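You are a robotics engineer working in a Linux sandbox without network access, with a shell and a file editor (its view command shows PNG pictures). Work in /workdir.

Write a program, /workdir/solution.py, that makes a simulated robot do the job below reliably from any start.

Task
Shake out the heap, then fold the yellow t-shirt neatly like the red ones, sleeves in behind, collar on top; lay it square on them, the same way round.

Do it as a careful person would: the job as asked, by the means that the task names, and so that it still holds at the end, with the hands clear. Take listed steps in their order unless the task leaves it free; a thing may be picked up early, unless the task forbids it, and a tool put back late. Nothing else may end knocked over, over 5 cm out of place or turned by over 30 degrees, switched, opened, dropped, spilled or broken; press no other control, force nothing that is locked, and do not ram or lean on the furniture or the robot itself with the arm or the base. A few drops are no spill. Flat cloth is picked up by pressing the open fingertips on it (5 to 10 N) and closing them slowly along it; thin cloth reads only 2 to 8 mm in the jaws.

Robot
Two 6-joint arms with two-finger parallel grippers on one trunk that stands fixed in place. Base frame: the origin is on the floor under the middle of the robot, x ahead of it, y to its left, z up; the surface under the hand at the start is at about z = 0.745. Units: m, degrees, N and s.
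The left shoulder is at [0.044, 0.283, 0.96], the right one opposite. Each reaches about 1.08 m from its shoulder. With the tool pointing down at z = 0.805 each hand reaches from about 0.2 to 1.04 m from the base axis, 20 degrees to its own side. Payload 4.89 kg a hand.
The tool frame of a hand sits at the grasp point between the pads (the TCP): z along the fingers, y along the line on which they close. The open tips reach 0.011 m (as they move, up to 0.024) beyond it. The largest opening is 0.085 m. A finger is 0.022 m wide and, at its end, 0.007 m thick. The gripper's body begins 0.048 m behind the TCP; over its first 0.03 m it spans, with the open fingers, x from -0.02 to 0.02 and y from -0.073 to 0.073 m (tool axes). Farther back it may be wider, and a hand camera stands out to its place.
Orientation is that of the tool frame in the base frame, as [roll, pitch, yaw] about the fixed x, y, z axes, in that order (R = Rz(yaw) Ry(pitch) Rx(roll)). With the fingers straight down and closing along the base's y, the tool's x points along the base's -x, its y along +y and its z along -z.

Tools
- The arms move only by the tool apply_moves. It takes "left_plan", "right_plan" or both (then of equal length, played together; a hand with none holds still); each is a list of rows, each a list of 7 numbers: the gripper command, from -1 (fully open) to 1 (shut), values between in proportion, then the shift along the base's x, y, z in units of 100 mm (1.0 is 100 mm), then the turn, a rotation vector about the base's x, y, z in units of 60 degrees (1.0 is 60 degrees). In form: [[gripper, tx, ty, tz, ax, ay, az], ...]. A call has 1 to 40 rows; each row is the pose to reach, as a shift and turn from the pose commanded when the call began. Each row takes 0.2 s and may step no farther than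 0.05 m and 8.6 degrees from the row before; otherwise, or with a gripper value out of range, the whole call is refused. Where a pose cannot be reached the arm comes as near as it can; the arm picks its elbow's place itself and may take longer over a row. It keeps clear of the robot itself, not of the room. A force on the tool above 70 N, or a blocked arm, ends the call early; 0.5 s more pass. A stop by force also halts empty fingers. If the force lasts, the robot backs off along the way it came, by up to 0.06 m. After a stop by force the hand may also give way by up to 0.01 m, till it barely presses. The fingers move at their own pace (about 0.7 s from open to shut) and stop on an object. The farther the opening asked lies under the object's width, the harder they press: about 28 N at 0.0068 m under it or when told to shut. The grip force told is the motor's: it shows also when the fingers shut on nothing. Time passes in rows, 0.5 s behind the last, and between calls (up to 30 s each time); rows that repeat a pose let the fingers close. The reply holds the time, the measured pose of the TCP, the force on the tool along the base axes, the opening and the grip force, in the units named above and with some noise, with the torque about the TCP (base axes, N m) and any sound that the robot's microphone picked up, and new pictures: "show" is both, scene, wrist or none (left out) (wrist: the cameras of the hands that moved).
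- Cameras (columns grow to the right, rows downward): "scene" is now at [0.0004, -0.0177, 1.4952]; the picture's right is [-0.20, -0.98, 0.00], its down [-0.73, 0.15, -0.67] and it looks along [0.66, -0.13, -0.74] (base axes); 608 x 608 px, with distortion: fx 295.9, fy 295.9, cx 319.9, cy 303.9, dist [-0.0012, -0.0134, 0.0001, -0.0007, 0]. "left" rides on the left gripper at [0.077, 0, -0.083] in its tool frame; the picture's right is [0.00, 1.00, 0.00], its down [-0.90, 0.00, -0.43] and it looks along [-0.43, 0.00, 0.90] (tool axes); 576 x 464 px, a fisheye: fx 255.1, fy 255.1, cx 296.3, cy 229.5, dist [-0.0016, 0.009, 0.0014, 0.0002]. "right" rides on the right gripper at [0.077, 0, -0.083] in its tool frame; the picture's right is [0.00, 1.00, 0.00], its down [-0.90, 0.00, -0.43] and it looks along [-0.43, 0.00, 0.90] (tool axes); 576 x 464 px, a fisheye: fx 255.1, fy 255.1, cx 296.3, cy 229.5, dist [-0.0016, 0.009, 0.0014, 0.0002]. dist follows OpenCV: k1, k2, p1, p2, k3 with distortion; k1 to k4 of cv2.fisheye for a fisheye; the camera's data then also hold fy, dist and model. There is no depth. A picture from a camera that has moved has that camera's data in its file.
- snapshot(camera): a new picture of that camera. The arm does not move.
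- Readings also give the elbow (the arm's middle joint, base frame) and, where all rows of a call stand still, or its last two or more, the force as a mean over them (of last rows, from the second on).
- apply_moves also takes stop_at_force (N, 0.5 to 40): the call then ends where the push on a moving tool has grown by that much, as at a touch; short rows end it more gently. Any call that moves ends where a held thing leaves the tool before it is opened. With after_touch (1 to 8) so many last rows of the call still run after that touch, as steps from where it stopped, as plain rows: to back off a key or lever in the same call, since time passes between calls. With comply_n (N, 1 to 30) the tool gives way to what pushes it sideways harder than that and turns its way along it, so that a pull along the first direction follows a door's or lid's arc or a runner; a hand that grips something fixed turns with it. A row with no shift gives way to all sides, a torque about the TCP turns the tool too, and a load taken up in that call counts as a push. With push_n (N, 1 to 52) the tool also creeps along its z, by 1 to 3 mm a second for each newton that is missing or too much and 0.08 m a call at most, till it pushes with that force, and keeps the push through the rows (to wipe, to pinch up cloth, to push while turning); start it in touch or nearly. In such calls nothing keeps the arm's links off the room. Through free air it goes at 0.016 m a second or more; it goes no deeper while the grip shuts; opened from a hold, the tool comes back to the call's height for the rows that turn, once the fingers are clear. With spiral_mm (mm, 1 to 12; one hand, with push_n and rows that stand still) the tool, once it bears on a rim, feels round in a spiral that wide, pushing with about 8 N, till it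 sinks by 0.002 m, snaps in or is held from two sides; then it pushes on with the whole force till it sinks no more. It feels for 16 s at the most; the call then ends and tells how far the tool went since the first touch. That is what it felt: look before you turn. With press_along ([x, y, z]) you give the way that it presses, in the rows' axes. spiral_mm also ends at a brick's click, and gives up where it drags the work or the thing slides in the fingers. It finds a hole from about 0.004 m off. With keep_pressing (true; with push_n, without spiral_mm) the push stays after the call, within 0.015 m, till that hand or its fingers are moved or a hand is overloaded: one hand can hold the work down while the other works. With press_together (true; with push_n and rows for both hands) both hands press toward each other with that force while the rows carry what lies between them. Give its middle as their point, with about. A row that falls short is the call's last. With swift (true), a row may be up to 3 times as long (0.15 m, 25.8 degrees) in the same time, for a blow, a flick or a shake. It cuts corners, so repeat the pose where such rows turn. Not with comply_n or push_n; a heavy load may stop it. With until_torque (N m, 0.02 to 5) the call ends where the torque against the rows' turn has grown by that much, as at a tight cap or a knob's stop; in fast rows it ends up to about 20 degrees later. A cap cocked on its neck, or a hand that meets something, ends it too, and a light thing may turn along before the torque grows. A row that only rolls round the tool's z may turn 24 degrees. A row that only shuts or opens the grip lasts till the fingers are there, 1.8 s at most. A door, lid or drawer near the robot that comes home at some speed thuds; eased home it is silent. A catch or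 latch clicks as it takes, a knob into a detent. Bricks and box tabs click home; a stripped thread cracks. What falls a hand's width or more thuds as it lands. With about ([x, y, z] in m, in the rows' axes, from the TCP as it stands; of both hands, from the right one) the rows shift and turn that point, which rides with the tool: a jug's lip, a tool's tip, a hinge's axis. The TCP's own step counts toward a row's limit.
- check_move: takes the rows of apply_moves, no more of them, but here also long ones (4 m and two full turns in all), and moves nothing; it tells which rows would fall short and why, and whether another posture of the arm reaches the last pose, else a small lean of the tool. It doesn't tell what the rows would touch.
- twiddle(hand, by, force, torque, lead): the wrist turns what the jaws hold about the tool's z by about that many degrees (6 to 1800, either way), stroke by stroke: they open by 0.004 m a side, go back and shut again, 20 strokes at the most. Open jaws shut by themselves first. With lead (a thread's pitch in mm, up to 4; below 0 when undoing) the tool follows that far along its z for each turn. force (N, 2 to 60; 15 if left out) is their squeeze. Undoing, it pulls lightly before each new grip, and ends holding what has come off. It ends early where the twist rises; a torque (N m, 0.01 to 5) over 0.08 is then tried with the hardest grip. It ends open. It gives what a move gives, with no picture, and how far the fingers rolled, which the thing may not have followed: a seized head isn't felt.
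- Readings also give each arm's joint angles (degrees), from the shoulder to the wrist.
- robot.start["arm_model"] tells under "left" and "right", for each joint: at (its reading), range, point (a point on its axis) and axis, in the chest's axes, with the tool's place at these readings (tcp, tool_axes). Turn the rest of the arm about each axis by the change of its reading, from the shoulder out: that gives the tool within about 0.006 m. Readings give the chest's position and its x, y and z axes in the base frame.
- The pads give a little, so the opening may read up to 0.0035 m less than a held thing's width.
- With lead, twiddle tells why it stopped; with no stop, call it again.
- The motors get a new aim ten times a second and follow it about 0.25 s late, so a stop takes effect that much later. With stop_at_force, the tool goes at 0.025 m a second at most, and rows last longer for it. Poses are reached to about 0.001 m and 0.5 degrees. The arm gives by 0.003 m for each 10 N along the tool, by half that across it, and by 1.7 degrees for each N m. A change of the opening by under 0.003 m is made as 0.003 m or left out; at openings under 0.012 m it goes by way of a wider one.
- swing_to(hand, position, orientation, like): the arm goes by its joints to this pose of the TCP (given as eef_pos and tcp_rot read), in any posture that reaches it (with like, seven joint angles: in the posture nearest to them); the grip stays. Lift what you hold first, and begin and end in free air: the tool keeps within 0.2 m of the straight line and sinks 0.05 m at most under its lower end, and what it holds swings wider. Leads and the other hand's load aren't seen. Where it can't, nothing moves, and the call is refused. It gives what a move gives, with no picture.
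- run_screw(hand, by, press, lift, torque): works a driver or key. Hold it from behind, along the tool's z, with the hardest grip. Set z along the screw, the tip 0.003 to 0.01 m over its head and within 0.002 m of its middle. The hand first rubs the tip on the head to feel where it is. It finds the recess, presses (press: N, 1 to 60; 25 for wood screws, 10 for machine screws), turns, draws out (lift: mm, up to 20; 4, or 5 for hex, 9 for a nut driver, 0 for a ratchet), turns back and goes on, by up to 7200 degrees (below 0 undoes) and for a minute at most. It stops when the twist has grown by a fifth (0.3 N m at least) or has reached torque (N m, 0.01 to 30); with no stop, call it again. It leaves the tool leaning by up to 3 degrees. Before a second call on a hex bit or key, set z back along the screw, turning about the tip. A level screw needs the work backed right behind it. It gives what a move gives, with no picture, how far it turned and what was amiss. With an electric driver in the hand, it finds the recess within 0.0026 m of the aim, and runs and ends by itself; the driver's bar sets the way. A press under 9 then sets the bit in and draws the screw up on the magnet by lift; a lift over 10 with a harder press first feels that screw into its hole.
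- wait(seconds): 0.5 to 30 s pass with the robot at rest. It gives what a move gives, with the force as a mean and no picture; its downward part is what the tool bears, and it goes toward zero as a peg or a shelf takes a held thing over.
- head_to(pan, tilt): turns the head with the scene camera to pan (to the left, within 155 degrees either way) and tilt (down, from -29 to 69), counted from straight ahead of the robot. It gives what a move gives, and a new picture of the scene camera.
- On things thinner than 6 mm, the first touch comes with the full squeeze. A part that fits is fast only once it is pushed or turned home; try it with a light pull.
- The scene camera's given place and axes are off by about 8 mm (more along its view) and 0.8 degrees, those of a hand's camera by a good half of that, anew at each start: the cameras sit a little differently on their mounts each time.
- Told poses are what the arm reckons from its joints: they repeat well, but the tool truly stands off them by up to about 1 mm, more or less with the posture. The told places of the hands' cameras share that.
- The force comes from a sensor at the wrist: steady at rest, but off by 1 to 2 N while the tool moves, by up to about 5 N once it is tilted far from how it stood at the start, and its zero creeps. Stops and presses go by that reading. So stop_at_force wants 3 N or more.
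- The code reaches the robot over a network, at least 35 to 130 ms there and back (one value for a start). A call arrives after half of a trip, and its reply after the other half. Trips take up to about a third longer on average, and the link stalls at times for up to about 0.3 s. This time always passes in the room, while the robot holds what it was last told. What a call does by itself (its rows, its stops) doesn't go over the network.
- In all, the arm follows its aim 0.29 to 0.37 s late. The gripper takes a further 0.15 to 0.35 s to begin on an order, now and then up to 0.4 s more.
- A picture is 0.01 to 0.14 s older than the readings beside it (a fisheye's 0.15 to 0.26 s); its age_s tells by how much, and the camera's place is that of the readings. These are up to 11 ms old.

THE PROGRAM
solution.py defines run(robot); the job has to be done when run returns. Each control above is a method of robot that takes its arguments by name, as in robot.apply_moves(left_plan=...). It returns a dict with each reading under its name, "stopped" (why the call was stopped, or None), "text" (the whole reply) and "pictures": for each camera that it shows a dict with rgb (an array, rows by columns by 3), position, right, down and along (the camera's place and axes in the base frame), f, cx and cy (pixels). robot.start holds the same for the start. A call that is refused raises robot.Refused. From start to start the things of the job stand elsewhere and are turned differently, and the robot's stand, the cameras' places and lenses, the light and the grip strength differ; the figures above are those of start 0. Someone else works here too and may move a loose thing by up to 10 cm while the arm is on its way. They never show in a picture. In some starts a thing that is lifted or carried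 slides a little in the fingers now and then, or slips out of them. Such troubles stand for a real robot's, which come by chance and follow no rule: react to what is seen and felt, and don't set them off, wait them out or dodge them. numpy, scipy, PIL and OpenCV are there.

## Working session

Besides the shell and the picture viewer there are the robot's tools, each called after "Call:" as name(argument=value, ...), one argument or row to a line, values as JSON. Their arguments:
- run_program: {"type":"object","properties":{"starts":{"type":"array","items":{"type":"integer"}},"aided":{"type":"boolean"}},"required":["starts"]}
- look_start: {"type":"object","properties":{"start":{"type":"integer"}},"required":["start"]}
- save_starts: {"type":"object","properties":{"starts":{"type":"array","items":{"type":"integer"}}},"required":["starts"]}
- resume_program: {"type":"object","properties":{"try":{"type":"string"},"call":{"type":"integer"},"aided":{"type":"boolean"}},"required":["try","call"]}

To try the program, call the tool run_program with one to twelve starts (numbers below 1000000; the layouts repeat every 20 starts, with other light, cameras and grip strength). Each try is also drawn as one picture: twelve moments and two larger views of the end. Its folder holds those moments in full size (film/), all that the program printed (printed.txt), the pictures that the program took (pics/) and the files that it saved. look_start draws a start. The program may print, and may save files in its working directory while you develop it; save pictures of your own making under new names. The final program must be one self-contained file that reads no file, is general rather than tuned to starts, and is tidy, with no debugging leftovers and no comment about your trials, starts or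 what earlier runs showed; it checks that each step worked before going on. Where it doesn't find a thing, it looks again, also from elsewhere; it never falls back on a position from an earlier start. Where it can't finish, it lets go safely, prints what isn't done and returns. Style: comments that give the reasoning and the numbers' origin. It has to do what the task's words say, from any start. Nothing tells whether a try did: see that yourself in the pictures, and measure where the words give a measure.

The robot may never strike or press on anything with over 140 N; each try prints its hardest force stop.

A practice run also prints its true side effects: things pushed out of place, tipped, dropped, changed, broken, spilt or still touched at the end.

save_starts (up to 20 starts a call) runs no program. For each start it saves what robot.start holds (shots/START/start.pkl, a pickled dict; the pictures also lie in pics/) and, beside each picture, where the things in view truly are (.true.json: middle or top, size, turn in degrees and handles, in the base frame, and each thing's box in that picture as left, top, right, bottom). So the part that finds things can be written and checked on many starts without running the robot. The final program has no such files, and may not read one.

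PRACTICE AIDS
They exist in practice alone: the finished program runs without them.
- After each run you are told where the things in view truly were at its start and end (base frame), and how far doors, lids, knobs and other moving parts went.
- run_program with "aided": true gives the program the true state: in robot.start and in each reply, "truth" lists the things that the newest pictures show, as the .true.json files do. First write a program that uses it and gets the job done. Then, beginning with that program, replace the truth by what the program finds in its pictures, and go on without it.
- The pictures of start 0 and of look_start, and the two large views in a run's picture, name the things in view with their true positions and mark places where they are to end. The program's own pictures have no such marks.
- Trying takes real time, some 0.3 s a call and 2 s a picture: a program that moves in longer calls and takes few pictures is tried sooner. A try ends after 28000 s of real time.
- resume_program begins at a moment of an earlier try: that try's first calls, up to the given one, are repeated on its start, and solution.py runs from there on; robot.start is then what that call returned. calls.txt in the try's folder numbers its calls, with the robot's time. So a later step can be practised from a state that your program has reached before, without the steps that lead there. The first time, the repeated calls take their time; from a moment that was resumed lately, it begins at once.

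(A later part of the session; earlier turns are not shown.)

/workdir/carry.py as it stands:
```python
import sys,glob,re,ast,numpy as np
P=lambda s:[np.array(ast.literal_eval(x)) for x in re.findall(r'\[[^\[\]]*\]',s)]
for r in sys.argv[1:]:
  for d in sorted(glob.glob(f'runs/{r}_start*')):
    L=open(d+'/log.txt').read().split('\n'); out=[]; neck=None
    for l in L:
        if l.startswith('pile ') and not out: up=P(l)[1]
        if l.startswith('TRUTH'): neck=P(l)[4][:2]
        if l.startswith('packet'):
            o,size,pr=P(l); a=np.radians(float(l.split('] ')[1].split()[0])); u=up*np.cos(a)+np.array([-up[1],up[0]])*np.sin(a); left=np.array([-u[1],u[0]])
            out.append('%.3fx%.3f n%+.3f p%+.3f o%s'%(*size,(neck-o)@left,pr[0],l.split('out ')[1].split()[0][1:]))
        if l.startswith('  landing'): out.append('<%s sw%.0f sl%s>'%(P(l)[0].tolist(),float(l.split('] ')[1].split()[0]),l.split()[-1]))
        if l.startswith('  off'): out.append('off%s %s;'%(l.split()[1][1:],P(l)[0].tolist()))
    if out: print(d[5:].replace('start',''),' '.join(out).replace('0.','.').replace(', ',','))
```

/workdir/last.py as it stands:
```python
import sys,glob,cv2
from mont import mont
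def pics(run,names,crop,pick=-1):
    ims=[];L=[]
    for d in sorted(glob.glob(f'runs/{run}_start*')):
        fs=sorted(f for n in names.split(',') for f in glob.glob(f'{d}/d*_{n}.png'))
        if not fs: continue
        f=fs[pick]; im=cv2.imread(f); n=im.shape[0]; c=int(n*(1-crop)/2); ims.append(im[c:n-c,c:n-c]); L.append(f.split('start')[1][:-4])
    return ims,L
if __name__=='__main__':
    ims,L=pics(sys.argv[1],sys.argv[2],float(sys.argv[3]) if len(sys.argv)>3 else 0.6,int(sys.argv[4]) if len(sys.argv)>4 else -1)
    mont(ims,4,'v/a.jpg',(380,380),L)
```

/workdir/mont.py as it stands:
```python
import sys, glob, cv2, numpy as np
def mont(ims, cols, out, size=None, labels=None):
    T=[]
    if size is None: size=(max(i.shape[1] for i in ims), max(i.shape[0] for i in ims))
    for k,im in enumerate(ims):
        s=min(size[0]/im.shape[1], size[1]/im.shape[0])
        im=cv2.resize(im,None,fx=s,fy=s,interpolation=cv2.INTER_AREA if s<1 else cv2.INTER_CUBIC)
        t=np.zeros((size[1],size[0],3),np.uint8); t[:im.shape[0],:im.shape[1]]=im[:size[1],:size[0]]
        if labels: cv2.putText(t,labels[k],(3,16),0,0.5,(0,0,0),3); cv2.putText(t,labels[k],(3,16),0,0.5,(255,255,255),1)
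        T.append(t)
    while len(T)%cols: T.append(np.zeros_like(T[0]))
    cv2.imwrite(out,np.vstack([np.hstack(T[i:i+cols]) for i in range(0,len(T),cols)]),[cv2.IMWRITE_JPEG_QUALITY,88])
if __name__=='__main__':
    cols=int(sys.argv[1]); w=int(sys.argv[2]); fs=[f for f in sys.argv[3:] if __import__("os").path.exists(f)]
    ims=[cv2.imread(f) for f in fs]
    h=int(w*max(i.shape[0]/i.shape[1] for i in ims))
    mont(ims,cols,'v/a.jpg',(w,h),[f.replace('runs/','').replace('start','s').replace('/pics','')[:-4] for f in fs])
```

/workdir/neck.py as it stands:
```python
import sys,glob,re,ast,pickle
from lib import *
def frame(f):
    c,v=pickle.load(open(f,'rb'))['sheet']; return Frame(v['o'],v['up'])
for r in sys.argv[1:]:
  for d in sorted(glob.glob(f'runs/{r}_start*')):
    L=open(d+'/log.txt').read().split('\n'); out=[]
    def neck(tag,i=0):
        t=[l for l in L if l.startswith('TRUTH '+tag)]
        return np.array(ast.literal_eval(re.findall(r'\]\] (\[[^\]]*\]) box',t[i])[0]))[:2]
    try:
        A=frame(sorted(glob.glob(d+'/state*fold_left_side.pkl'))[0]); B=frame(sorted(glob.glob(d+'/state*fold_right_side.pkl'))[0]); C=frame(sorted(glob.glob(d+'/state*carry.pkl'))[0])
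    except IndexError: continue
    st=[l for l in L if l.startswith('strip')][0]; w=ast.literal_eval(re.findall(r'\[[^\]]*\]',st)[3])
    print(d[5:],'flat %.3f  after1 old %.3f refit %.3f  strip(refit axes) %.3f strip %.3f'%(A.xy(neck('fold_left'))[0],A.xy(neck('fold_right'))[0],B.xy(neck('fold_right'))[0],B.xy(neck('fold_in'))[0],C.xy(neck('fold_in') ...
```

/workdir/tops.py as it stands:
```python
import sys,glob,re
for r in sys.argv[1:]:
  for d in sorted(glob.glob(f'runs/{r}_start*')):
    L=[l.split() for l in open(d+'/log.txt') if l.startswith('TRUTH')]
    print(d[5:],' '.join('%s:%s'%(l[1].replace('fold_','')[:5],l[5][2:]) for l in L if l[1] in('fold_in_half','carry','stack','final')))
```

```bash
cd /workdir && python3 last.py 032 final 0.8; python3 carry.py 032; python3 tops.py 032; python3 neck.py 032 | sed 's/flat.*strip(refit axes)//'
```

```text
032_109 .193x.228 n-.015 p-.002 o.004 <[.3,-.002] sw-0 sl1.0> .192x.228 n-.007 p-.007 o.008 off.327 [.314,.001]; .199x.221 n-.029 p-.013 o.004 off.011 [.007,.003]; .199x.225 n-.028 p-.009 o.004 off.007 [.004,.003];
032_40 .203x.230 n-.003 p+.004 o.005 <[.0,.0] sw-0 sl1.0> .213x.232 n+.007 p+.007 o.005 off.007 [-.001,.004]; .212x.234 n+.005 p+.007 o.007 off.006 [-.001,.001];
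032_43 .200x.230 n+.003 p-.002 o.002 <[.007,.007] sw-4 sl2.0> .194x.236 n+.006 p-.003 o.004 off.015 [-.011,.006]; .193x.236 n+.006 p-.004 o.005 off.016 [-.011,.003];
032_46 .210x.240 n+.001 p+.008 o.002 <[.0,.0] sw-0 sl1.0> .213x.242 n+.007 p+.010 o.006 off.014 [.001,.005]; .207x.246 n+.004 p+.009 o.006 off.014 [.002,.004];
032_47 .203x.232 n+.012 p+.006 o.004 <[.0,.0] sw0 sl.0> .215x.232 n+.017 p+.012 o.006 off.019 [.003,.002]; .215x.234 n+.015 p+.013 o.005 off.019 [.001,.001];
032_50 .198x.238 n-.014 p+.004 o.0 <[.0,.0] sw-0 sl.0> .218x.234 n-.007 p+.014 o.007 off.024 [-.012,.008]; .219x.237 n-.004 p+.012 o.007 off.026 [-.012,-.002];
032_51 .200x.234 n+.003 p+.010 o.007 <[.0,.0] sw0 sl1.0> .205x.231 n+.006 p+.003 o.002 off.005 [.002,.003]; .206x.233 n+.005 p+.003 o.004 off.004 [.003,.0];
032_52 .206x.233 n-.006 p-.000 o.008 <[.0,.0] sw-0 sl3.0> .215x.237 n-.010 p-.008 o.004 off.015 [.007,.001]; .214x.238 n-.014 p-.008 o.003 off.015 [.006,-.004];
032_53 .203x.243 n-.002 p-.002 o.013 <[.0,.0] sw-0 sl1.0> .200x.241 n+.002 p-.002 o.003 off.011 [-.003,.006]; .200x.243 n+.001 p-.002 o.002 off.011 [-.001,.004];
032_76 .232x.223 n+.035 p+.000 o.012
032_78 .200x.228 n-.010 p+.003 o.004 <[.013,.013] sw-8 sl3.0> .204x.232 n-.000 p-.007 o.007 off.007 [.005,-.001]; .204x.237 n-.002 p-.005 o.006 off.01 [.005,-.002];
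032_89 .222x.237 n-.032 p-.016 o.012 <[.3,-.004] sw-0 sl1.0> .245x.249 n-.020 p-.014 o.016
032_start109 in_ha:781 in_ha:781 carry:802 stack:784 stack:829 stack:822 final:822
032_start40 in_ha:788 carry:786 stack:825 stack:822 final:822
032_start43 in_ha:784 carry:783 stack:821 stack:816 final:816
032_start46 in_ha:78 carry:782 stack:821 stack:819 final:819
032_start47 in_ha:782 carry:788 stack:821 stack:82 final:82
032_start50 in_ha:793 carry:797 stack:825 stack:818 final:818
032_start51 in_ha:788 carry:786 stack:824 stack:819 final:819
032_start52 in_ha:784 carry:786 stack:826 stack:82 final:82
032_start53 in_ha:789 carry:791 stack:825 stack:818 final:818
032_start76 in_ha:806 carry:805
032_start78 in_ha:781 carry:793 stack:825 stack:82 final:82
032_start89 in_ha:784 carry:797 stack:791
032_start109  -0.000 strip 0.015 0.19 0.191 [0.182, 0.155]
032_start40  0.012 strip 0.006 0.192 0.204 [0.186, 0.184]
032_start43  0.012 strip -0.001 0.194 0.204 [0.179, 0.178]
032_start46  0.013 strip 0.005 0.197 0.21 [0.19, 0.187]
032_start47  0.008 strip -0.006 0.191 0.205 [0.189, 0.19]
032_start50  0.009 strip -0.003 0.188 0.2 [0.184, 0.182]
032_start51  0.014 strip -0.004 0.2 0.206 [0.186, 0.182]
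032_start52  0.018 strip 0.011 0.206 0.208 [0.188, 0.184]
032_start53  0.008 strip 0.001 0.184 0.205 [0.191, 0.185]
032_start76  0.016 strip 0.001 0.194 0.202 [0.184, 0.18]
032_start78  0.014 strip 0.005 0.2 0.204 [0.184, 0.182]
032_start89  0.029 strip 0.026 0.201 0.207 [0.201, 0.149]
```

View /workdir/v/a.jpg

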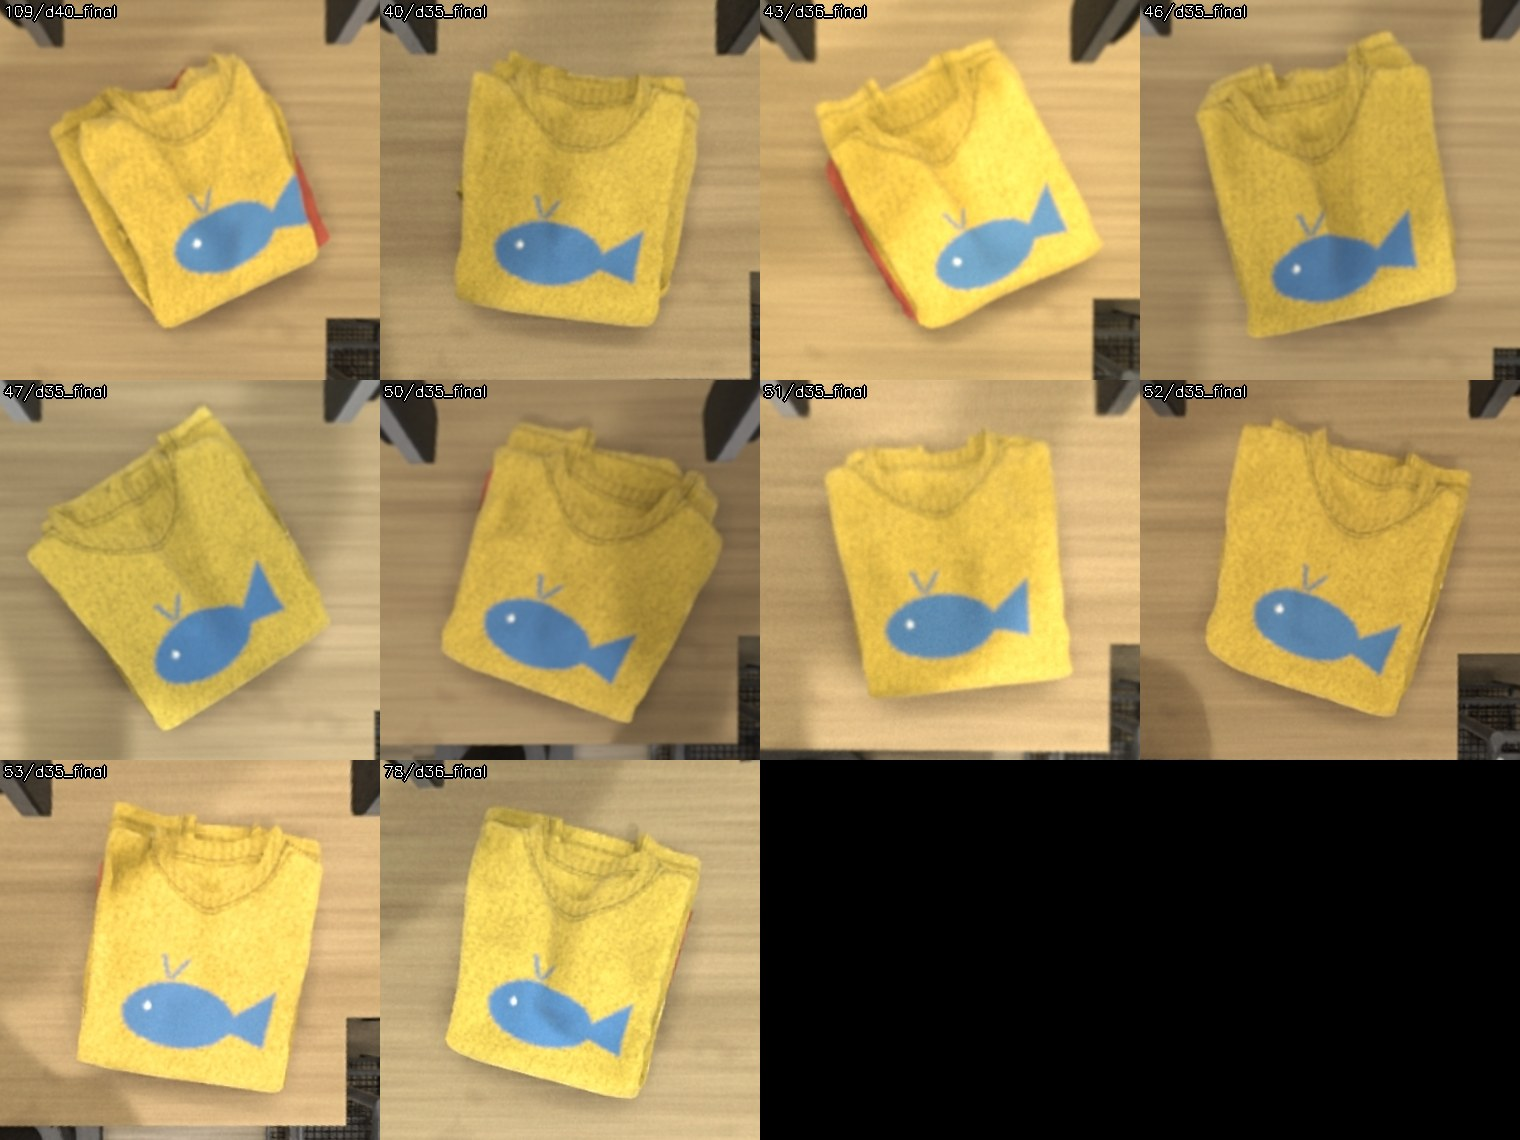

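```bash
cd /workdir && ls && cat src/a_base.py src/y_var.py src/zz.py src/z_exp.py build.sh
```

```text
build.sh
carry.py
col.py
dry.py
e.py
ed.py
ex.sh
fin.py
final.py
g1.py
geo.py
h2.py
h3.py
hemres.pkl
hemres0.pkl
hemset.pkl
hemset.py
hemtest.py
last.py
layouts.pkl
lib.py
m1.py
mont.py
neck.py
necktest.py
obl.py
old
pics
pinches.py
replay.py
runs
shots
show.sh
solution.py
src
start0
t1.py
t2.py
t3.py
tops.py
tt.py
v
"""Shake out the yellow t-shirt, fold it like the red ones and lay it on their pile.

1. One hand lifts the heap by a tip and shakes it; the other takes the end that trails.
   Spread and shaken between them, the shirt shows its hem.
2. Hung by the hem's corners and shaken again, it is laid out face down, hem away from the robot.
3. Both sides, with the sleeves, are folded in; then the collar end is folded over onto the hem.
   That leaves the print and the collar on top and the sleeves inside.
4. Both hands take the packet by the corners of its fold and drape it on the pile. Where the left
   arm cannot reach that far, it is laid as near as can be and the right hand tows it home.

After each step a hand's camera looks from above. A step that has not worked raises Setback: the
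hands put the cloth down, and the work goes on from the state in which the shirt is then seen.

Units are metres, newtons and, where the name or comment says so, degrees.
"""
import contextlib
import itertools

import cv2
import numpy as np
from scipy import ndimage as ndi
from scipy.spatial.transform import Rotation as Rot

HANDS = ("left", "right")
Z = np.array([0.0, 0.0, 1.0])

TOP = 0.745                # the table's top, as given in the task
PILE_TOP = TOP + 0.041     # two folded shirts of about 0.02 m each

# The child's shirt as it lies flat, measured in the pictures; heights count from the hem.
WIDTH, LENGTH = 0.35, 0.49
SLEEVE_AT = 0.38           # the middle of a sleeve
SHOULDER_AT = 0.465        # the shoulder seam where the side folds cross it


class Setback(Exception):
    """A step has not come out as it should, and is worth repeating."""


class Spoilt(Setback):
    """The shirt lies so that it has to be shaken out anew."""


def unit(v):
    v = np.asarray(v, float)
    return v / (np.linalg.norm(v) + 1e-12)


def dist(a, b):
    return float(np.linalg.norm(np.asarray(a, float) - b))


def side(d):
    """The level direction d, turned a quarter to the left."""
    return np.array([-d[1], d[0]])


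def heading(a):
    return np.array([np.cos(a), np.sin(a)])


def angle(a, b):
    return np.arctan2(side(a) @ b, a @ b)


def turned(d, a):
    return d * np.cos(a) + side(d) * np.sin(a)


def at(p, z):
    return np.array([p[0], p[1], z])


class Frame:
    """Axes on a shirt: `up` points to the collar, x counts to the left of that and y along it."""

    def __init__(self, origin, up, size=None):
        self.o, self.up, self.size = np.asarray(origin, float), unit(up), size

    @property
    def left(self):
        return side(self.up)

    def at(self, x, y):
        return self.o + x * self.left + y * self.up

    def corners(self):
        return np.array([self.at(*(self.size / 2 * signs)) for signs in ((1, 1), (1, -1), (-1, -1), (-1, 1))])

    def xy(self, points):
        return np.stack([(points - self.o) @ self.left, (points - self.o) @ self.up], -1)


class Table:
    """Axes on the table: from its front left corner, u counts to the back and v to the right."""

    def __init__(self, corner, yaw):
        self.o, self.yaw = np.asarray(corner, float), yaw
        self.u = heading(yaw)
        self.v = -side(self.u)

    def at(self, u, v):
        return self.o + u * self.u + v * self.v

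    def uv(self, points):
        d = np.asarray(points)[..., :2] - self.o
        return np.stack([d @ self.u, d @ self.v], -1)


MOST_SETBACKS = 3
MAX_CLOCK = 380
LENIENT = True
EXPS = {}
VARS = {109: dict(CLIMB=0.04)}
globals().update(VARS.get(START, {})); globals().update(EXPS.get(RUN, {}))
import pickle, glob
RUN = int(re.findall(r"runs/(\d+)", os.getcwd())[-1]) if "runs/" in os.getcwd() else -1
def dbg_state(job):
    if LOG:
        pack = lambda o: (type(o).__name__, vars(o)) if isinstance(o, (Frame, Table)) else (None, o)
        pickle.dump(dict(step=job.step, clock=job.hands.reply["clock"], **{k: pack(getattr(job, k)) for k in "table pile pile_shape sheet place bias".split()}),
                    open("state_%07.1f_%s.pkl" % (job.hands.reply["clock"], job.step), "wb"))
def run(robot):
    job = Job(robot)
    if robot.start["clock"] > 1:
        d = sorted(glob.glob("/workdir/runs/*_start%d/pics/000_scene.png" % START))[0][:-9]
        job.hands.cast = {n: colour_cast(dict(rgb=cv2.imread(d + n + ".png")[..., ::-1])) for n in ("scene", "left", "right")}
        f = sorted(glob.glob("/workdir/runs/*_start%d/state_%07.1f_*.pkl" % (START, robot.start["clock"])))[0]
        s = pickle.load(open(f, "rb")); job.resume_at = s.pop("step"); s.pop("clock"); note("RESUME", f, EXPS.get(RUN))
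        for k, (c, v) in s.items():
            if c: o = object.__new__(globals()[c]); vars(o).update(v); v = o
            setattr(job, k, v)
        job.hands.table = job.table
    try:
        job.work()
        dbg_end(job)
    except Enough:
        print("cut short")
cd /workdir
cat src/a_base.py src/b_see.py src/c_kin.py src/d_move.py src/e_pinch.py src/f_job.py > /tmp/all.py
grep -v '#dbg$' /tmp/all.py > final.py
cat /tmp/all.py src/x_dbg.py src/y_var.py src/z_exp.py src/zz.py > lib.py
python3 -c "import lib, final" && if [ "$1" = final ]; then cp final.py solution.py; elif [ "$1" = dev ]; then cp lib.py solution.py; fi
```

```bash
cd /workdir && cat src/f_job.py
```

```text
# --------------------------------------------------------------------------------------- the job

# Where the side folds lie from the shirt's middle: half a red shirt's width (0.106 m), plus the
# 0.008 m that a closing pinch draws the cloth outward. The shoulders are folded narrower, since
# they widen by about 0.02 m while the packet hangs from the hands.
FOLD_AT_HEM, FOLD_AT_SLEEVE = 0.111, 0.098
SLIDE = 0.003              # the second fold shifts the shirt more than the first, and so takes in more
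SLEEVE_ROOT = 0.195        # the nearest place at which a pinch still takes the sleeve, not the body
SHORT_OF_HEM = 0.018       # the shoulders are laid so far short of the hem; the collar makes that up
SLANTS = (0, 10, 20, 30)   # degrees; a packet that hangs more aslant than this creases
CLIMB = 0.02               # how much higher a packet is towed when it has to climb the pile's side
MOST_SETBACKS, MOST_SECONDS = 12, 1200     # the work gives up after five times its usual length
LENIENT = False  #dbg


class Job:
    """The steps of the work. Each first looks whether the shirt is as that step needs it."""

    def __init__(self, robot):
        self.robot, self.hands = robot, Hands(robot)
        self.table = self.pile = self.pile_shape = self.sheet = None
        self.place = None              # where the shirt was last seen or left
        self.bias = np.zeros(2)        # by how much the right hand's camera misplaces things
        self.last_look = (None, None, None)
        self.repeats = 0               # how often the present step has met with a setback

    def opening(self, usual):
        """A pinch takes more cloth when its step is being repeated."""
        return usual + 0.005 * self.repeats

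    # ---- looking

    def spot(self, colour, cams=()):
        """The rough place of the yellow or the red cloth, and the pictures; the head turns till it shows."""
        turns = (self.hands.picture("scene", self.robot.head_to(pan=pan, tilt=45)) for pan in (-15, -50, 25, -85))
        for cam in itertools.chain(cams, turns):
            view = View(cam, [0.65, -0.15], 0.8, 0.004, TOP + 0.03)
            cloth = view.garment(getattr(view, colour))
            if view.area(cloth) > 0.008:           # a third of the heap
                return view.xy[cloth].mean(0), cam
        raise Setback(f"no {colour} shirt is in view")

    def parked(self, hand):
        return Goal(at(self.table.at(0.15, -0.12 if hand == "left" else 0.6), 1.07), -self.table.v, OPEN)

    def vantage(self, hand, p, height, across):
        """The goal from which a hand looks down on p; aslant, where it cannot be right above it."""
        away = unit(p - ARM_BASE[hand][:2])
        for back in (0, 0.04, 0.08, 0.12, 0.16):
            goal = Goal(at(p - back * away, TOP + height), across, OPEN, np.degrees(np.arctan2(back, height)) * away, give=15)
            if dist(self.hands.weigh([{hand: goal}])[0][0][hand].lean, goal.lean) < 5:
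                break
        return goal

    def look(self, centre, z, across=None):
        """A view from the right hand, high enough to show the whole shirt between and before the fingers."""
        reply, place, cam = self.last_look
        if reply is not self.hands.reply or across is not None or dist(place, centre) > 0.04:
            across = -self.table.v if across is None else across
            above = self.vantage("right", centre - 0.03 * side(across), 0.375, across)
            self.hands.go(self.hands.rising(HANDS, PILE_TOP + 0.1) + [{"left": self.parked("left"), "right": above}], show="wrist")
            cam = self.hands.picture("right")
            cam["position"] = cam["position"] - at(self.bias, 0)
            self.last_look = self.hands.reply, centre, cam
        return View(cam, centre, 0.42, 0.002, z, self.table.u)

    def look_at_shirt(self, z=TOP + 0.003):
        for _ in range(4):
            view = self.look(self.place, z)
            cut_off = grown(view.shirt, 2) & ~view.seen
            if view.area(view.shirt) < 0.005:
                self.place = self.spot("yellow")[0]
            elif cut_off.any():
                self.place = self.place + 0.05 * unit(view.xy[cut_off].mean(0) - self.place)
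            elif dist(view.xy[view.shirt].mean(0), self.place) > 0.08:
                self.place = view.xy[view.shirt].mean(0)
            else:
                dbg_view(self.step, view, None); dbg_truth(self.hands, self.step)  #dbg
                return view
        raise Setback("the yellow shirt is not to be seen from above")

    def look_at_pile(self, place, across=None):
        for _ in range(3):
            view = self.look(place, PILE_TOP - 0.006, across)      # the height of its rounded edges
            red = view.garment(view.red)
            pile = find_folded(view, red)
            if pile and dist(pile.o, place) < 0.06:
                dbg_view("pile", view, red); note("pile", pile.o, pile.up, pile.size, pile.print_at)  #dbg
                return pile, view.cam
            place = view.xy[red].mean(0) if red.any() else self.spot("red")[0]
        raise Setback("the pile of red shirts is not to be made out")

    def survey(self):
        cams = [self.hands.picture(name, self.robot.start) for name in ("scene", "right", "left")]
        self.place, cam = self.spot("yellow", cams)
        self.table = self.hands.table = find_table(cams + [cam] * all(cam is not c for c in cams), self.place)
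        if self.table is None:
            raise Setback("the table is not to be made out")
        note("table", self.table.o, np.degrees(self.table.yaw))  #dbg
        # The camera's error turns with the hand. So the pile truly lies halfway between where two
        # opposite views show it, and their difference gives the error in the usual view.
        self.bias = np.zeros(2)
        one = self.look_at_pile(self.spot("red", cams)[0], self.table.u)[0]
        other = self.look_at_pile(one.o, -self.table.u)[0]
        self.pile = one
        if dist(one.o, other.o) < 0.04:                            # else the pile has been moved meanwhile
            self.bias, self.pile.o = side(one.o - other.o) / 2, (one.o + other.o) / 2
        # From right above its corner the table is seen more exactly; but the views have to agree.
        close = find_table([self.look(self.table.at(0.12, 0.2), TOP).cam], self.place)
        if close and dist(close.o, self.table.o) < 0.04 and abs(close.yaw - self.table.yaw) < np.radians(4):
            self.table = self.hands.table = close
        note("table", self.table.o, np.degrees(self.table.yaw), "bias", self.bias, "pile", self.pile.o)  #dbg

    def surface(self, p):
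        return PILE_TOP if (abs(self.pile.xy(p)) < self.pile.size / 2).all() else TOP

    def site(self, u, aside=0.0):
        """A point on the middle line of the table's free end.

        That line keeps the sleeves (0.24 m from it) between the table's edge and the pile. Where it
        can't, or the hem's corner would lie too far for the left arm, one sleeve hangs over the edge.
        """
        free = self.table.uv(self.pile.corners())[:, 1].min()
        beyond = dist(self.table.at(LENGTH, 0.23 - WIDTH / 2), ARM_BASE["left"][:2]) - REACH
        return self.table.at(u, np.clip(min(free - 0.24, 0.23 - beyond), 0.19, 0.23) + aside)

    # ---- shaking out

    def shake_out(self):
        """Lifts and spreads the shirt till its hem shows."""
        view = self.look_at_shirt(TOP + 0.02)
        packet = find_folded(view, view.shirt)
        if packet and packet.fill > 0.85 and abs(packet.size - self.pile.size).max() < 0.06:
            # A pinch at its edge would keep a folded shirt folded; one on top takes the shoulder alone.
            shoulder = packet.at(*(packet.size / 2 - [0.035, 0.05]))
            self.unfold(view, [Grasp(shoulder, packet.up, 0.04, z=self.surface(shoulder) + 0.008)])
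        else:
            self.unfold(view, self.tip_grasps(view, find_tips(view)))
        for _ in range(4):
            view = self.look_at_shirt()
            if find_hem(view):
                return
            # What the left hand held last is an end of the shirt, and so the best thing to lift next.
            left_end = end_of(view.xy[view.shirt], -self.table.v), -self.table.v
            self.unfold(view, self.tip_grasps(view, [left_end] + find_tips(view)))

    def tip_grasps(self, view, tips):
        """The fingers need the table under them, and must keep off the other garments."""
        grasps, others = [], opened(view.green | view.red, 2)
        for end, out in tips:
            for inset in (0.018, 0.035, 0.05):
                p = end - inset * out
                if self.table.uv(p).min() > 0.015 and not others[np.linalg.norm(view.xy - p, axis=-1) < 0.035].any():
                    grasps.append(Grasp(p, side(out), 0.05, tip=(out, inset, 0.025), z=self.surface(p) + 0.002))
                    break
        return grasps

    def unfold(self, view, grasps):
        hands, table = self.hands, self.table
        middle = view.xy[np.unravel_index(ndi.distance_transform_edt(view.shirt).argmax(), view.shirt.shape)]
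        if not grasps:                             # no tip lies free on the table
            grasps = [Grasp(middle, table.v, 0.06, z=self.surface(middle) + 0.005)]
        grasp = hands.choose([{"right": grasps[self.repeats % len(grasps)]}])[0]["right"]
        hands.pinch({"right": grasp})
        self.place = self.site(0.25)

        def right_hand(p, height):
            return {"right": Goal(at(p, TOP + height), grasp.across)}

        # By a sleeve the shirt hangs 0.55 m long. Drawn to the right as it is lowered, it trails its other end.
        hands.go([right_hand(grasp.p, 0.15), right_hand(middle, 0.33), right_hand(self.site(0.25, -0.05), 0.57)])
        hands.shake(["right"], -0.08 * table.u)
        for height in (0.28, 0.18, 0.08):          # a shirt that is still folded hangs shorter
            hands.go([right_hand(self.site(0.25, v), z) for v, z in ((-0.1, 0.55), (-0.12, height + 0.25), (0.22, height))])
            view = self.look_from_left(self.site(0.25, -0.15), 0.185, table.u, 0.27)
            if (table.uv(view.xy[view.shirt])[:, 1] < table.uv(self.site(0, 0.1 if height < 0.1 else -0.02))[1]).sum() > 30:
                break
            hands.go([{"left": self.parked("left")}])
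        else:
            raise Setback("the shirt's free end is not in view")
        end = end_of(view.xy[view.shirt], -table.v, 0.008)
        hands.pinch(hands.choose([{"left": Grasp(end + 0.014 * table.v, table.u, self.opening(0.036), tip=(-table.v, 0.014, 0.008))}])[0])
        self.spread()
        hands.release(["left"])
        view = self.look_from_left(self.site(0.25, -0.11), 0.285, -table.v, 0.42)
        if not find_hem(view):
            # The hands had two corners across the shirt; the corner that hung down lies next to the right hand's.
            cloth, out = view.xy[view.shirt], unit(table.u - 0.5 * table.v)
            end = end_of(cloth[cloth @ table.u > (cloth @ table.u).max() - 0.06], out)
            hands.pinch(hands.choose([{"left": Grasp(end - 0.02 * out, side(out), 0.045, tip=(out, 0.02, 0.02))}])[0])
            self.spread()
        hands.release(sorted(hands.holding))

    def look_from_left(self, p, height, across, half):
        """A view from the left hand, while the right one holds the shirt."""
        self.hands.go(self.hands.rising(["left"], TOP + 0.11) + [{"left": self.vantage("left", p, height, across)}], show="wrist")
        view = View(self.hands.picture("left"), p + 0.07 * self.table.v, half, 0.002, TOP + 0.004)
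        dbg_view("left", view, view.shirt); dbg_truth(self.hands, "left")  #dbg
        return view

    def spread(self):
        """Stretches the shirt between the hands, shakes it, and lays it out toward the robot."""
        hands, table = self.hands, self.table
        across = {h: hands.now(h).across for h in HANDS}

        def held(u, height, gap):
            return abreast(self.site(u, -0.01), table.v, gap, TOP + height, across)

        gap = min(dist(hands.now("left").p, hands.now("right").p) - 0.03, 0.44)
        hands.go([held(0.27, 0.2, gap), held(0.28, 0.4, gap)])
        gap = hands.tauten(0.52)                   # the span of the sleeves
        note("gap", gap)  #dbg
        hands.shake(HANDS, -0.1 * table.u)
        # The hem comes down 0.4 m from the front edge, or nearer if the left hand could not take it there.
        nearer = np.clip(dist(self.site(0.4, -0.12), ARM_BASE["left"][:2]) - REACH + 0.015, 0, 0.05)
        last = held(0.11 - nearer, 0.032, min(gap, 0.48))
        last["right"].p[2] = PILE_TOP + 0.02       # it may end over the pile's edge
        hands.go([held(0.38 - nearer, 0.36, gap), held(0.16 - nearer, 0.11, gap), last])

    # ---- laying flat

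    def lay_flat(self):
        """Lays the shirt out by its hem; should it come face up, it is turned by its left sleeve."""
        for _ in range(3):
            view = self.look_at_shirt()
            hem = find_hem(view)
            if not hem:
                raise Spoilt("the hem does not show")
            self.lay_by_hem(view, *hem)
            view = self.look_at_shirt()
            if view.area(view.blue & view.shirt) < 0.001:
                return self.check_flat(view)
            cloth = view.xy[view.shirt]
            sleeve = cloth[self.table.uv(cloth)[:, 0] < self.table.uv(self.place)[0] - 0.05]
            self.unfold(view, self.tip_grasps(view, [(end_of(sleeve, -self.table.v), -self.table.v)]))
        raise Spoilt("the shirt keeps coming face up")

    def lay_steps(self, grasps, inward, hem_u):
        table, line = self.table, grasps["right"].p - grasps["left"].p
        gap, hang = np.linalg.norm(line) - 0.015, LENGTH - 0.015       # the pinches gather some cloth

        def held(u, height):
            return abreast(self.site(u), table.v, gap, TOP + height, {h: turned(g.across, angle(line, table.v)) for h, g in grasps.items()})

        lift = abreast(grasps["left"].p + line / 2 + 0.02 * inward, unit(line), gap, TOP + 0.08, {h: g.across for h, g in grasps.items()})
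        # The collar touches down near the table's front edge, but not nearer to the robot than the
        # arms can hold it; then the hands sink by as much as they advance.
        near = max(hem_u - hang, (0.24 - self.site(0)[0]) / table.u[0])
        return [lift, held(0.25, 0.28), held(0.22, hang + 0.06), held(near, hang + 0.03), held(near, hang),
                held(hem_u - 0.035, 0.037), held(hem_u, 0.007)]

    def lay_by_hem(self, view, a, b, inward):
        hands, table = self.hands, self.table
        if (b - a) @ table.v < 0:
            a, b = b, a
        line, opening = unit(b - a), self.opening(0.035)
        inset = opening / 2 - 0.003                # the outer finger stands on the cloth's very edge
        corners = {h: Grasp(corner - inset * out + 0.012 * inward, line, opening, [(out, inset), (-inward, 0.012)])
                   for h, corner, out in (("left", a, -line), ("right", b, line))}
< truncated lines 260-419 >
...de.append(k * far if bare else 0)
            dbg_aim(cam, strip.at(k * 0.07, y + 0.05), TOP, name="hem"); note("  hem", [(f and round(f, 3), bool(b)) for f, b in hems], far, bare, x)  #dbg
        return (np.mean(aside) - x) * strip.left - np.median(beyond or [0]) * strip.up

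    def tug(self, far):
        """Draws the folded strip back by the middle of its hem."""
        back = -self.sheet.up
        grasps = self.hands.choose([{"right": Grasp(self.sheet.at(0, 0.015), back, 0.036, [(back, 0.015)])}])[0]
        self.hands.pinch(grasps)
        self.hands.go([{"right": self.hands.moved("right", at(t * far * back, z))} for t, z in ((0.2, 0.012), (1, 0.007))], step=0.02)
        self.hands.lay_down({"right": at(0.03 * back, 0)}, 0.025)
        self.sheet.o = self.sheet.o + far * back
        self.place = self.place + far * back

    def half_steps(self, grasps, pull):
        """The shoulders go up, over, and down on the hem. Where that lies too far for the arms,
        they first go back and higher, which draws the whole strip nearer by `pull`; its sag
        swallows another 0.4 of that."""
        steps = [{} for _ in range(8)]
        for h, g in grasps.items():
            x, y = self.sheet.xy(g.p)
            start, end = y - g.opening / 2 + 1.4 * pull, g.opening + SHORT_OF_HEM + pull
            radius = (start - end) / 2
            for step, a in zip(steps, np.radians([20, 45, 70, 90, 110, 135, 160, 180])):
                along = end + radius * (1 + np.cos(a))
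                over = max(0, along - y - 0.4 * pull)
                height = 0.004 + 0.016 * a / np.pi + 0.7 * radius * np.sin(a) + 1.2 * over
                step[h] = Goal(at(self.sheet.at(x, along - over), TOP + height), g.across)
        return steps

    # ---- stacking

    def check_packet(self, view, slack):
        """The folded shirt, if it is like the red ones; `slack` allows for its lying askew or draped."""
        packet = find_folded(view, view.shirt)
        if packet is None:
            raise Spoilt("the shirt is no packet with the print on top")
        note("packet", packet.o, np.degrees(angle(self.pile.up, packet.up)), packet.size, "out", packet.sticks_out, "fill", packet.fill, "print", packet.print_at)  #dbg
        if (abs(packet.size - self.pile.size).max() > 0.025 + slack or packet.sticks_out > 0.015 + slack
                or packet.fill < 0.925 - 2 * slack or abs(packet.print_at - self.pile.print_at).max() > 0.03 + slack):
            raise Spoilt("the shirt is not folded neatly")
        return packet

    def carry(self):
        hands = self.hands
        view = self.look_at_shirt(TOP + 0.012)
        if dist(self.place, self.pile.o) < 0.25:
            return
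        packet = self.check_packet(view, 0.003)
        self.pile, cam = self.look_at_pile(self.pile.o)
        close = View(cam, self.pile.o, 0.14, 0.002, PILE_TOP - 0.006, self.pile.up)
        self.pile_shape = close.garment(close.red)
        opening = self.opening(0.04)
        corners = dict(zip(HANDS, corner_grasps(packet, view.outline(view.shirt), -1, opening, opening / 2 - 0.003, TOP + 0.002)))
        landing, slant = self.landing(packet, corners["left"])
        note("  landing", self.pile.xy(landing.o), np.degrees(angle(self.pile.up, landing.up)), "slant", np.degrees(slant))  #dbg
        if dist(landing.o, packet.o) < 0.06:
            return

        def then(grasps):
            return self.peel_steps(packet, grasps) + self.drape_steps(packet, landing, slant, grasps)

        grasps = hands.choose([corners], then)[0]
        hands.pinch(grasps)
        steps = then(grasps)
        hands.go(steps[:4], step=0.035)
        dbg_snap(self, "hang")  #dbg
        self.place = landing.o
        hands.go(steps[4:6], step=0.025); dbg_snap(self, "drape"); steps = steps[2:]  #dbg
        hands.go(steps[4:], step=0.025)
        if angle(landing.up, self.pile.up) > 0.01:
            hands.lay_down({"left": at(-0.03 * landing.up, 0.012)}, 0.025)
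            dbg_snap(self, "swing")  #dbg
            home = Frame(self.pile.at(-0.012, 0), self.pile.up)            # the cloth lags by that much
            hands.go(self.drape_steps(packet, home, 0, {"right": grasps["right"]})[-1:], step=0.015)
        hands.lay_down({h: at(-0.03 * self.pile.up, 0.012) for h in HANDS if h in hands.holding}, 0.025)

    def peel_steps(self, packet, grasps):
        """The packet is peeled up by its fold till it hangs higher than the pile."""
        hang = packet.size[1] - grasps["left"].opening + 0.008
        return [{h: Goal(at(g.p + along * packet.up, z), g.across, None, g.lean) for h, g in grasps.items()}
                for along, z in ((0.02, TOP + 0.07), (0.1, TOP + hang - 0.03), (0.15, PILE_TOP + hang + 0.02))]

    def drape_steps(self, packet, landing, slant, grasps):
        """The hanging packet touches down at the landing's far edge, and is laid toward the near one.

        With a slant it hangs tilted by that angle, touches down with its far left corner, and is
        laid obliquely. The left hand then need not reach as far as the place of that corner. The
        packet skids leftward as it comes down so, by 0.02 m at 30 degrees, which the aim allows for.
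        """
        steps, ahead = [{} for _ in range(5)], turned(landing.up, slant)
        top = max(self.surface(landing.at(x, 0)) for x in (-0.09, 0.09)) + 0.014
        for h, g in grasps.items():
            x, hang = packet.xy(g.p)[0], packet.size[1] - g.opening + 0.008
            end = landing.at(x, g.opening - 0.012 - self.pile.size[1] / 2)
            run = self.pile.size[1] - g.opening + 0.022
            scale = np.cos(slant) + np.sin(slant) * (packet.size[0] / 2 - x) / hang
            path = ((run, hang + 0.006, 1), (run - 0.005, hang - 0.019, 1), (run - 0.06, hang - 0.074, 0.8), (0.04, 0.051, 0.3), (0, 0, 0))
            for step, (along, height, share) in zip(steps, path):
                turn = angle(packet.up, landing.up) + share * slant
                p = end + scale * along * ahead - (0.01 + 0.029 * share) * slant * landing.left
                step[h] = Goal(at(p, top + scale * height), turned(g.across, turn), None,
                               turned(g.lean, turn) - np.degrees(share * slant) * side(ahead))
        return steps

    def landing(self, packet, left):
        """The place nearest to the pile on which the left hand can drape the packet, and the slant.

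        The end with the fold may come down to the left, for the right hand to swing it home: drawn
        by that hand's corner, the packet turns about a point 0.2 m ahead of it. A packet that has
        to be towed lies to the pile's left: well up on it, or so far off that a hand fits in between.
        """
        pile = self.pile
        nearer, pivot = unit(ARM_BASE["left"][:2] - pile.o), pile.at(-0.09, 0.1)
        leftward = turned(pile.left, np.clip(angle(pile.left, nearer), -0.25, 0.25))
        swung = [Frame(pivot + turned(pile.o - pivot, -swing) + short * nearer, turned(pile.up, -swing))
                 for short in (0, 0.01) for swing in np.radians([0, 4, 8, 12, 16])]
        for place in swung + [Frame(pile.o + short * leftward, pile.up) for short in np.r_[0.02:0.155:0.01, 0.27:0.4:0.015]]:
            rated = []
            for slant, turn in itertools.product(np.radians(SLANTS), (0, np.pi)):
                strain, cost = self.hands.weigh(self.drape_steps(packet, place, slant, {"left": left.turned(turn)})[::2])[1:]
                if strain < 1:
                    rated.append((cost + 0.6 * slant, slant))
            if rated:
                return place, min(rated)[1]
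        raise Setback("both hands cannot come near the pile")

    def look_at_stack(self, slack):
        """The packet, and how far its corners lie from the pile's."""
        view = self.look(self.pile.o, PILE_TOP + 0.015)
        self.pile.o, self.pile.up = track_pile(view.cam, PILE_TOP - 0.006, self.pile, self.pile_shape)
        dbg_view("stack", view, None, lines=[self.pile.corners()]); dbg_truth(self.hands, "stack"); note("tracked", self.pile.o, self.pile.up)  #dbg
        if view.area(view.shirt) > 0.02 and dist(view.xy[view.shirt].mean(0), self.pile.o) > 0.2:
            self.place = view.xy[view.shirt].mean(0)
            view = self.look_at_shirt(TOP + 0.012)
        if LENIENT: slack = 0.03  #dbg
        packet = self.check_packet(view, slack)
        self.place = packet.o
        off = abs(self.pile.xy(packet.corners()) - self.pile.xy(self.pile.corners())).max()
        note("  off", off, self.pile.xy(packet.o))  #dbg
        return packet, off

    def square_up(self):
        """Tows the packet till its edges lie on the pile's."""
        for _ in range(4):
            packet, off = self.look_at_stack(0.03)
            # The task allows 0.025 m. A tow ruffles the packet, and can only mend a shift of the whole.
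            if off < 0.023 or abs(self.pile.xy(packet.o)).max() < 0.012:
                return
            self.tow(packet)

    def pat_flat(self):
        """Pats down the sleeves inside the packet, and the four corners that were pinched."""
        hands = self.hands
        spots = [self.pile.at(x, y) for x, y in ((0.065, -0.08), (-0.065, -0.08), (-0.045, 0.02), (0, 0.02),
                                                 (0.045, 0.02), (0.065, 0.08), (-0.065, 0.08))]
        across = hands.choose([{"right": Grasp(self.pile.o, self.pile.up, 0.035, z=PILE_TOP)}])[0]["right"].across
        rise = []
        for spot in spots:
            pat = Grasp(spot, across, 0.035, z=PILE_TOP)
            hands.go(rise + [{"right": pat.goal(z)} for z in (0.06, 0.03)])
            hands.run([{"right": hands.moved("right", -0.028 * Z)}], stop_at_force=10)
            rise = [{"right": pat.goal(0.06)}]
        if self.look_at_stack(0.003)[1] > 0.027 + LENIENT:  #dbg
            raise Spoilt("the shirt does not lie square on the pile")  #dbg
        return  #dbg
        if self.look_at_stack(0.003)[1] > 0.027:
            raise Spoilt("the shirt does not lie square on the pile")

    def tow(self, packet):
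        """Draws the packet along one of its axes by the middle of the edge that leads."""
        hands, pile = self.hands, self.pile
        way = packet.xy(pile.o)
        axis = np.argmax(abs(way))
        far, out = abs(way[axis]), (packet.left, packet.up)[axis] * np.sign(way[axis])
        opening, inset = 0.05, 0.013               # the outer finger comes down 0.01 m beyond the edge
        turn, arm = angle(packet.up, pile.up), packet.size[axis] / 2 - inset
        drift = np.clip((pile.o - packet.o) @ side(out), -0.3 * far, 0.3 * far)
        # The packet turns as the line of pull misses its centre of weight, which the sleeves put
        # 0.005 m toward the collar; 0.0088 m2 is its radius of gyration, squared.
        aside = np.clip((drift * arm - 0.0088 * turn) / far, -0.03, 0.03) + 0.005 * packet.up @ side(out)
        hitch = arm * out + aside * side(out)
        # Leaned and shoved inward, the outer finger reaches lower and gets under all the layers.
        z = self.surface(packet.o + hitch + (inset + 0.012) * out) - 0.001
        for lean in (25, 12, 0):
            grasps, strain = hands.choose([{"right": Grasp(packet.o + hitch, out, opening, [(out, inset)], z=z, lean=-lean * out)}])
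            if strain < 1:
                break
        grasp = grasps["right"]
        hands.pinch(grasps, 5.0, at(-0.012 * out, 0))
        note("  hitch", hands.reply["right_gripper_width"])  #dbg
        if hands.reply["right_gripper_width"] < 0.005 - 0.001 * axis:      # the upper half alone reads 0.0035 m
            raise Setback("the pinch has not taken all the layers")
        far += max(0, pile.size[axis] - packet.size[axis]) / 2 - 0.012     # a draped packet is yet to lie flat
        shift = far * out + drift * side(out) + turned(hitch, turn) - hitch
        note("  tow", way, np.degrees(turn), drift, aside, shift)  #dbg

        def towed(t, height):
            return {"right": Goal(at(grasp.p + t * shift, PILE_TOP + height), turned(grasp.across, t * turn), None, grasp.lean, give=20)}

        # Lifted higher, the corners would droop and crease it; lower, it would drag the red shirt along.
        hands.go([towed(0, 0.022), towed(0.2, 0.03 + CLIMB * (z < TOP)), towed(0.6, 0.03 + CLIMB * (z < TOP)), towed(1, 0.022)], step=0.015)
        hands.lay_down({"right": at(0.02 * turned(out, turn), 0.008)}, 0.045)

    # ---- the whole

    def put_down(self):
        """Lowers what the hands still hold: in place if it is low, else on the free end of the table."""
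        hands, held = self.hands, sorted(self.hands.holding)
        middle = np.mean([hands.now(h).p for h in held], 0)
        stations = [at(middle, min(middle[2], self.surface(middle[:2]) + 0.04))]
        if middle[2] > TOP + 0.2:
            for h in set(HANDS) - set(held):
                hands.go(hands.rising([h], TOP + 0.15) + [{h: self.parked(h)}])
            self.place = self.site(0.25)
            stations = [at(self.site(0.33), max(middle[2], TOP + 0.35)), at(self.site(0.15), TOP + 0.06)]
        hands.go([{h: hands.moved(h, p - middle) for h in held} for p in stations])

    def let_go(self):
        hands = self.hands
        moves = [self.put_down] * bool(hands.holding) + [
            lambda: hands.release(HANDS, 0.04),
            lambda: hands.shift({h: max(0, PILE_TOP + 0.12 - hands.now(h).p[2]) * Z for h in HANDS})]
        for move in moves:
            try:
                move()
            except Setback as setback:
                print("While letting go:", setback)

    def work(self):
        steps = [self.survey, self.shake_out, self.lay_flat, self.fold_left_side, self.fold_right_side,
                 self.fold_in_half, self.carry, self.square_up, self.pat_flat]
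        done = 0
        done = [step.__name__ for step in steps].index(getattr(self, "resume_at", "survey"))  #dbg
        for _ in range(MOST_SETBACKS):
            try:
                for step in steps[done:]:
                    self.step = step.__name__; note("STEP", self.step, self.hands.reply["clock"]); dbg_state(self)  #dbg
                    step()
                    done, self.repeats = done + 1, 0
                print("The yellow shirt lies folded on the pile.")
                return
            except (Setback, ValueError) as setback:       # numpy's error where an outline lacks a part
                print(f"Setback in {steps[done].__name__}: {setback}")
                note("SETBACK", self.step, repr(setback))  #dbg
                self.let_go()
                self.repeats += 1
                if isinstance(setback, Spoilt) or self.repeats > 2:
                    done, self.repeats = min(done, 1), 0
            if self.hands.reply["clock"] > MOST_SECONDS:
                break
        print("Not done:", ", ".join(step.__name__ for step in steps[done:]))


def run(robot):
    Job(robot).work()
```

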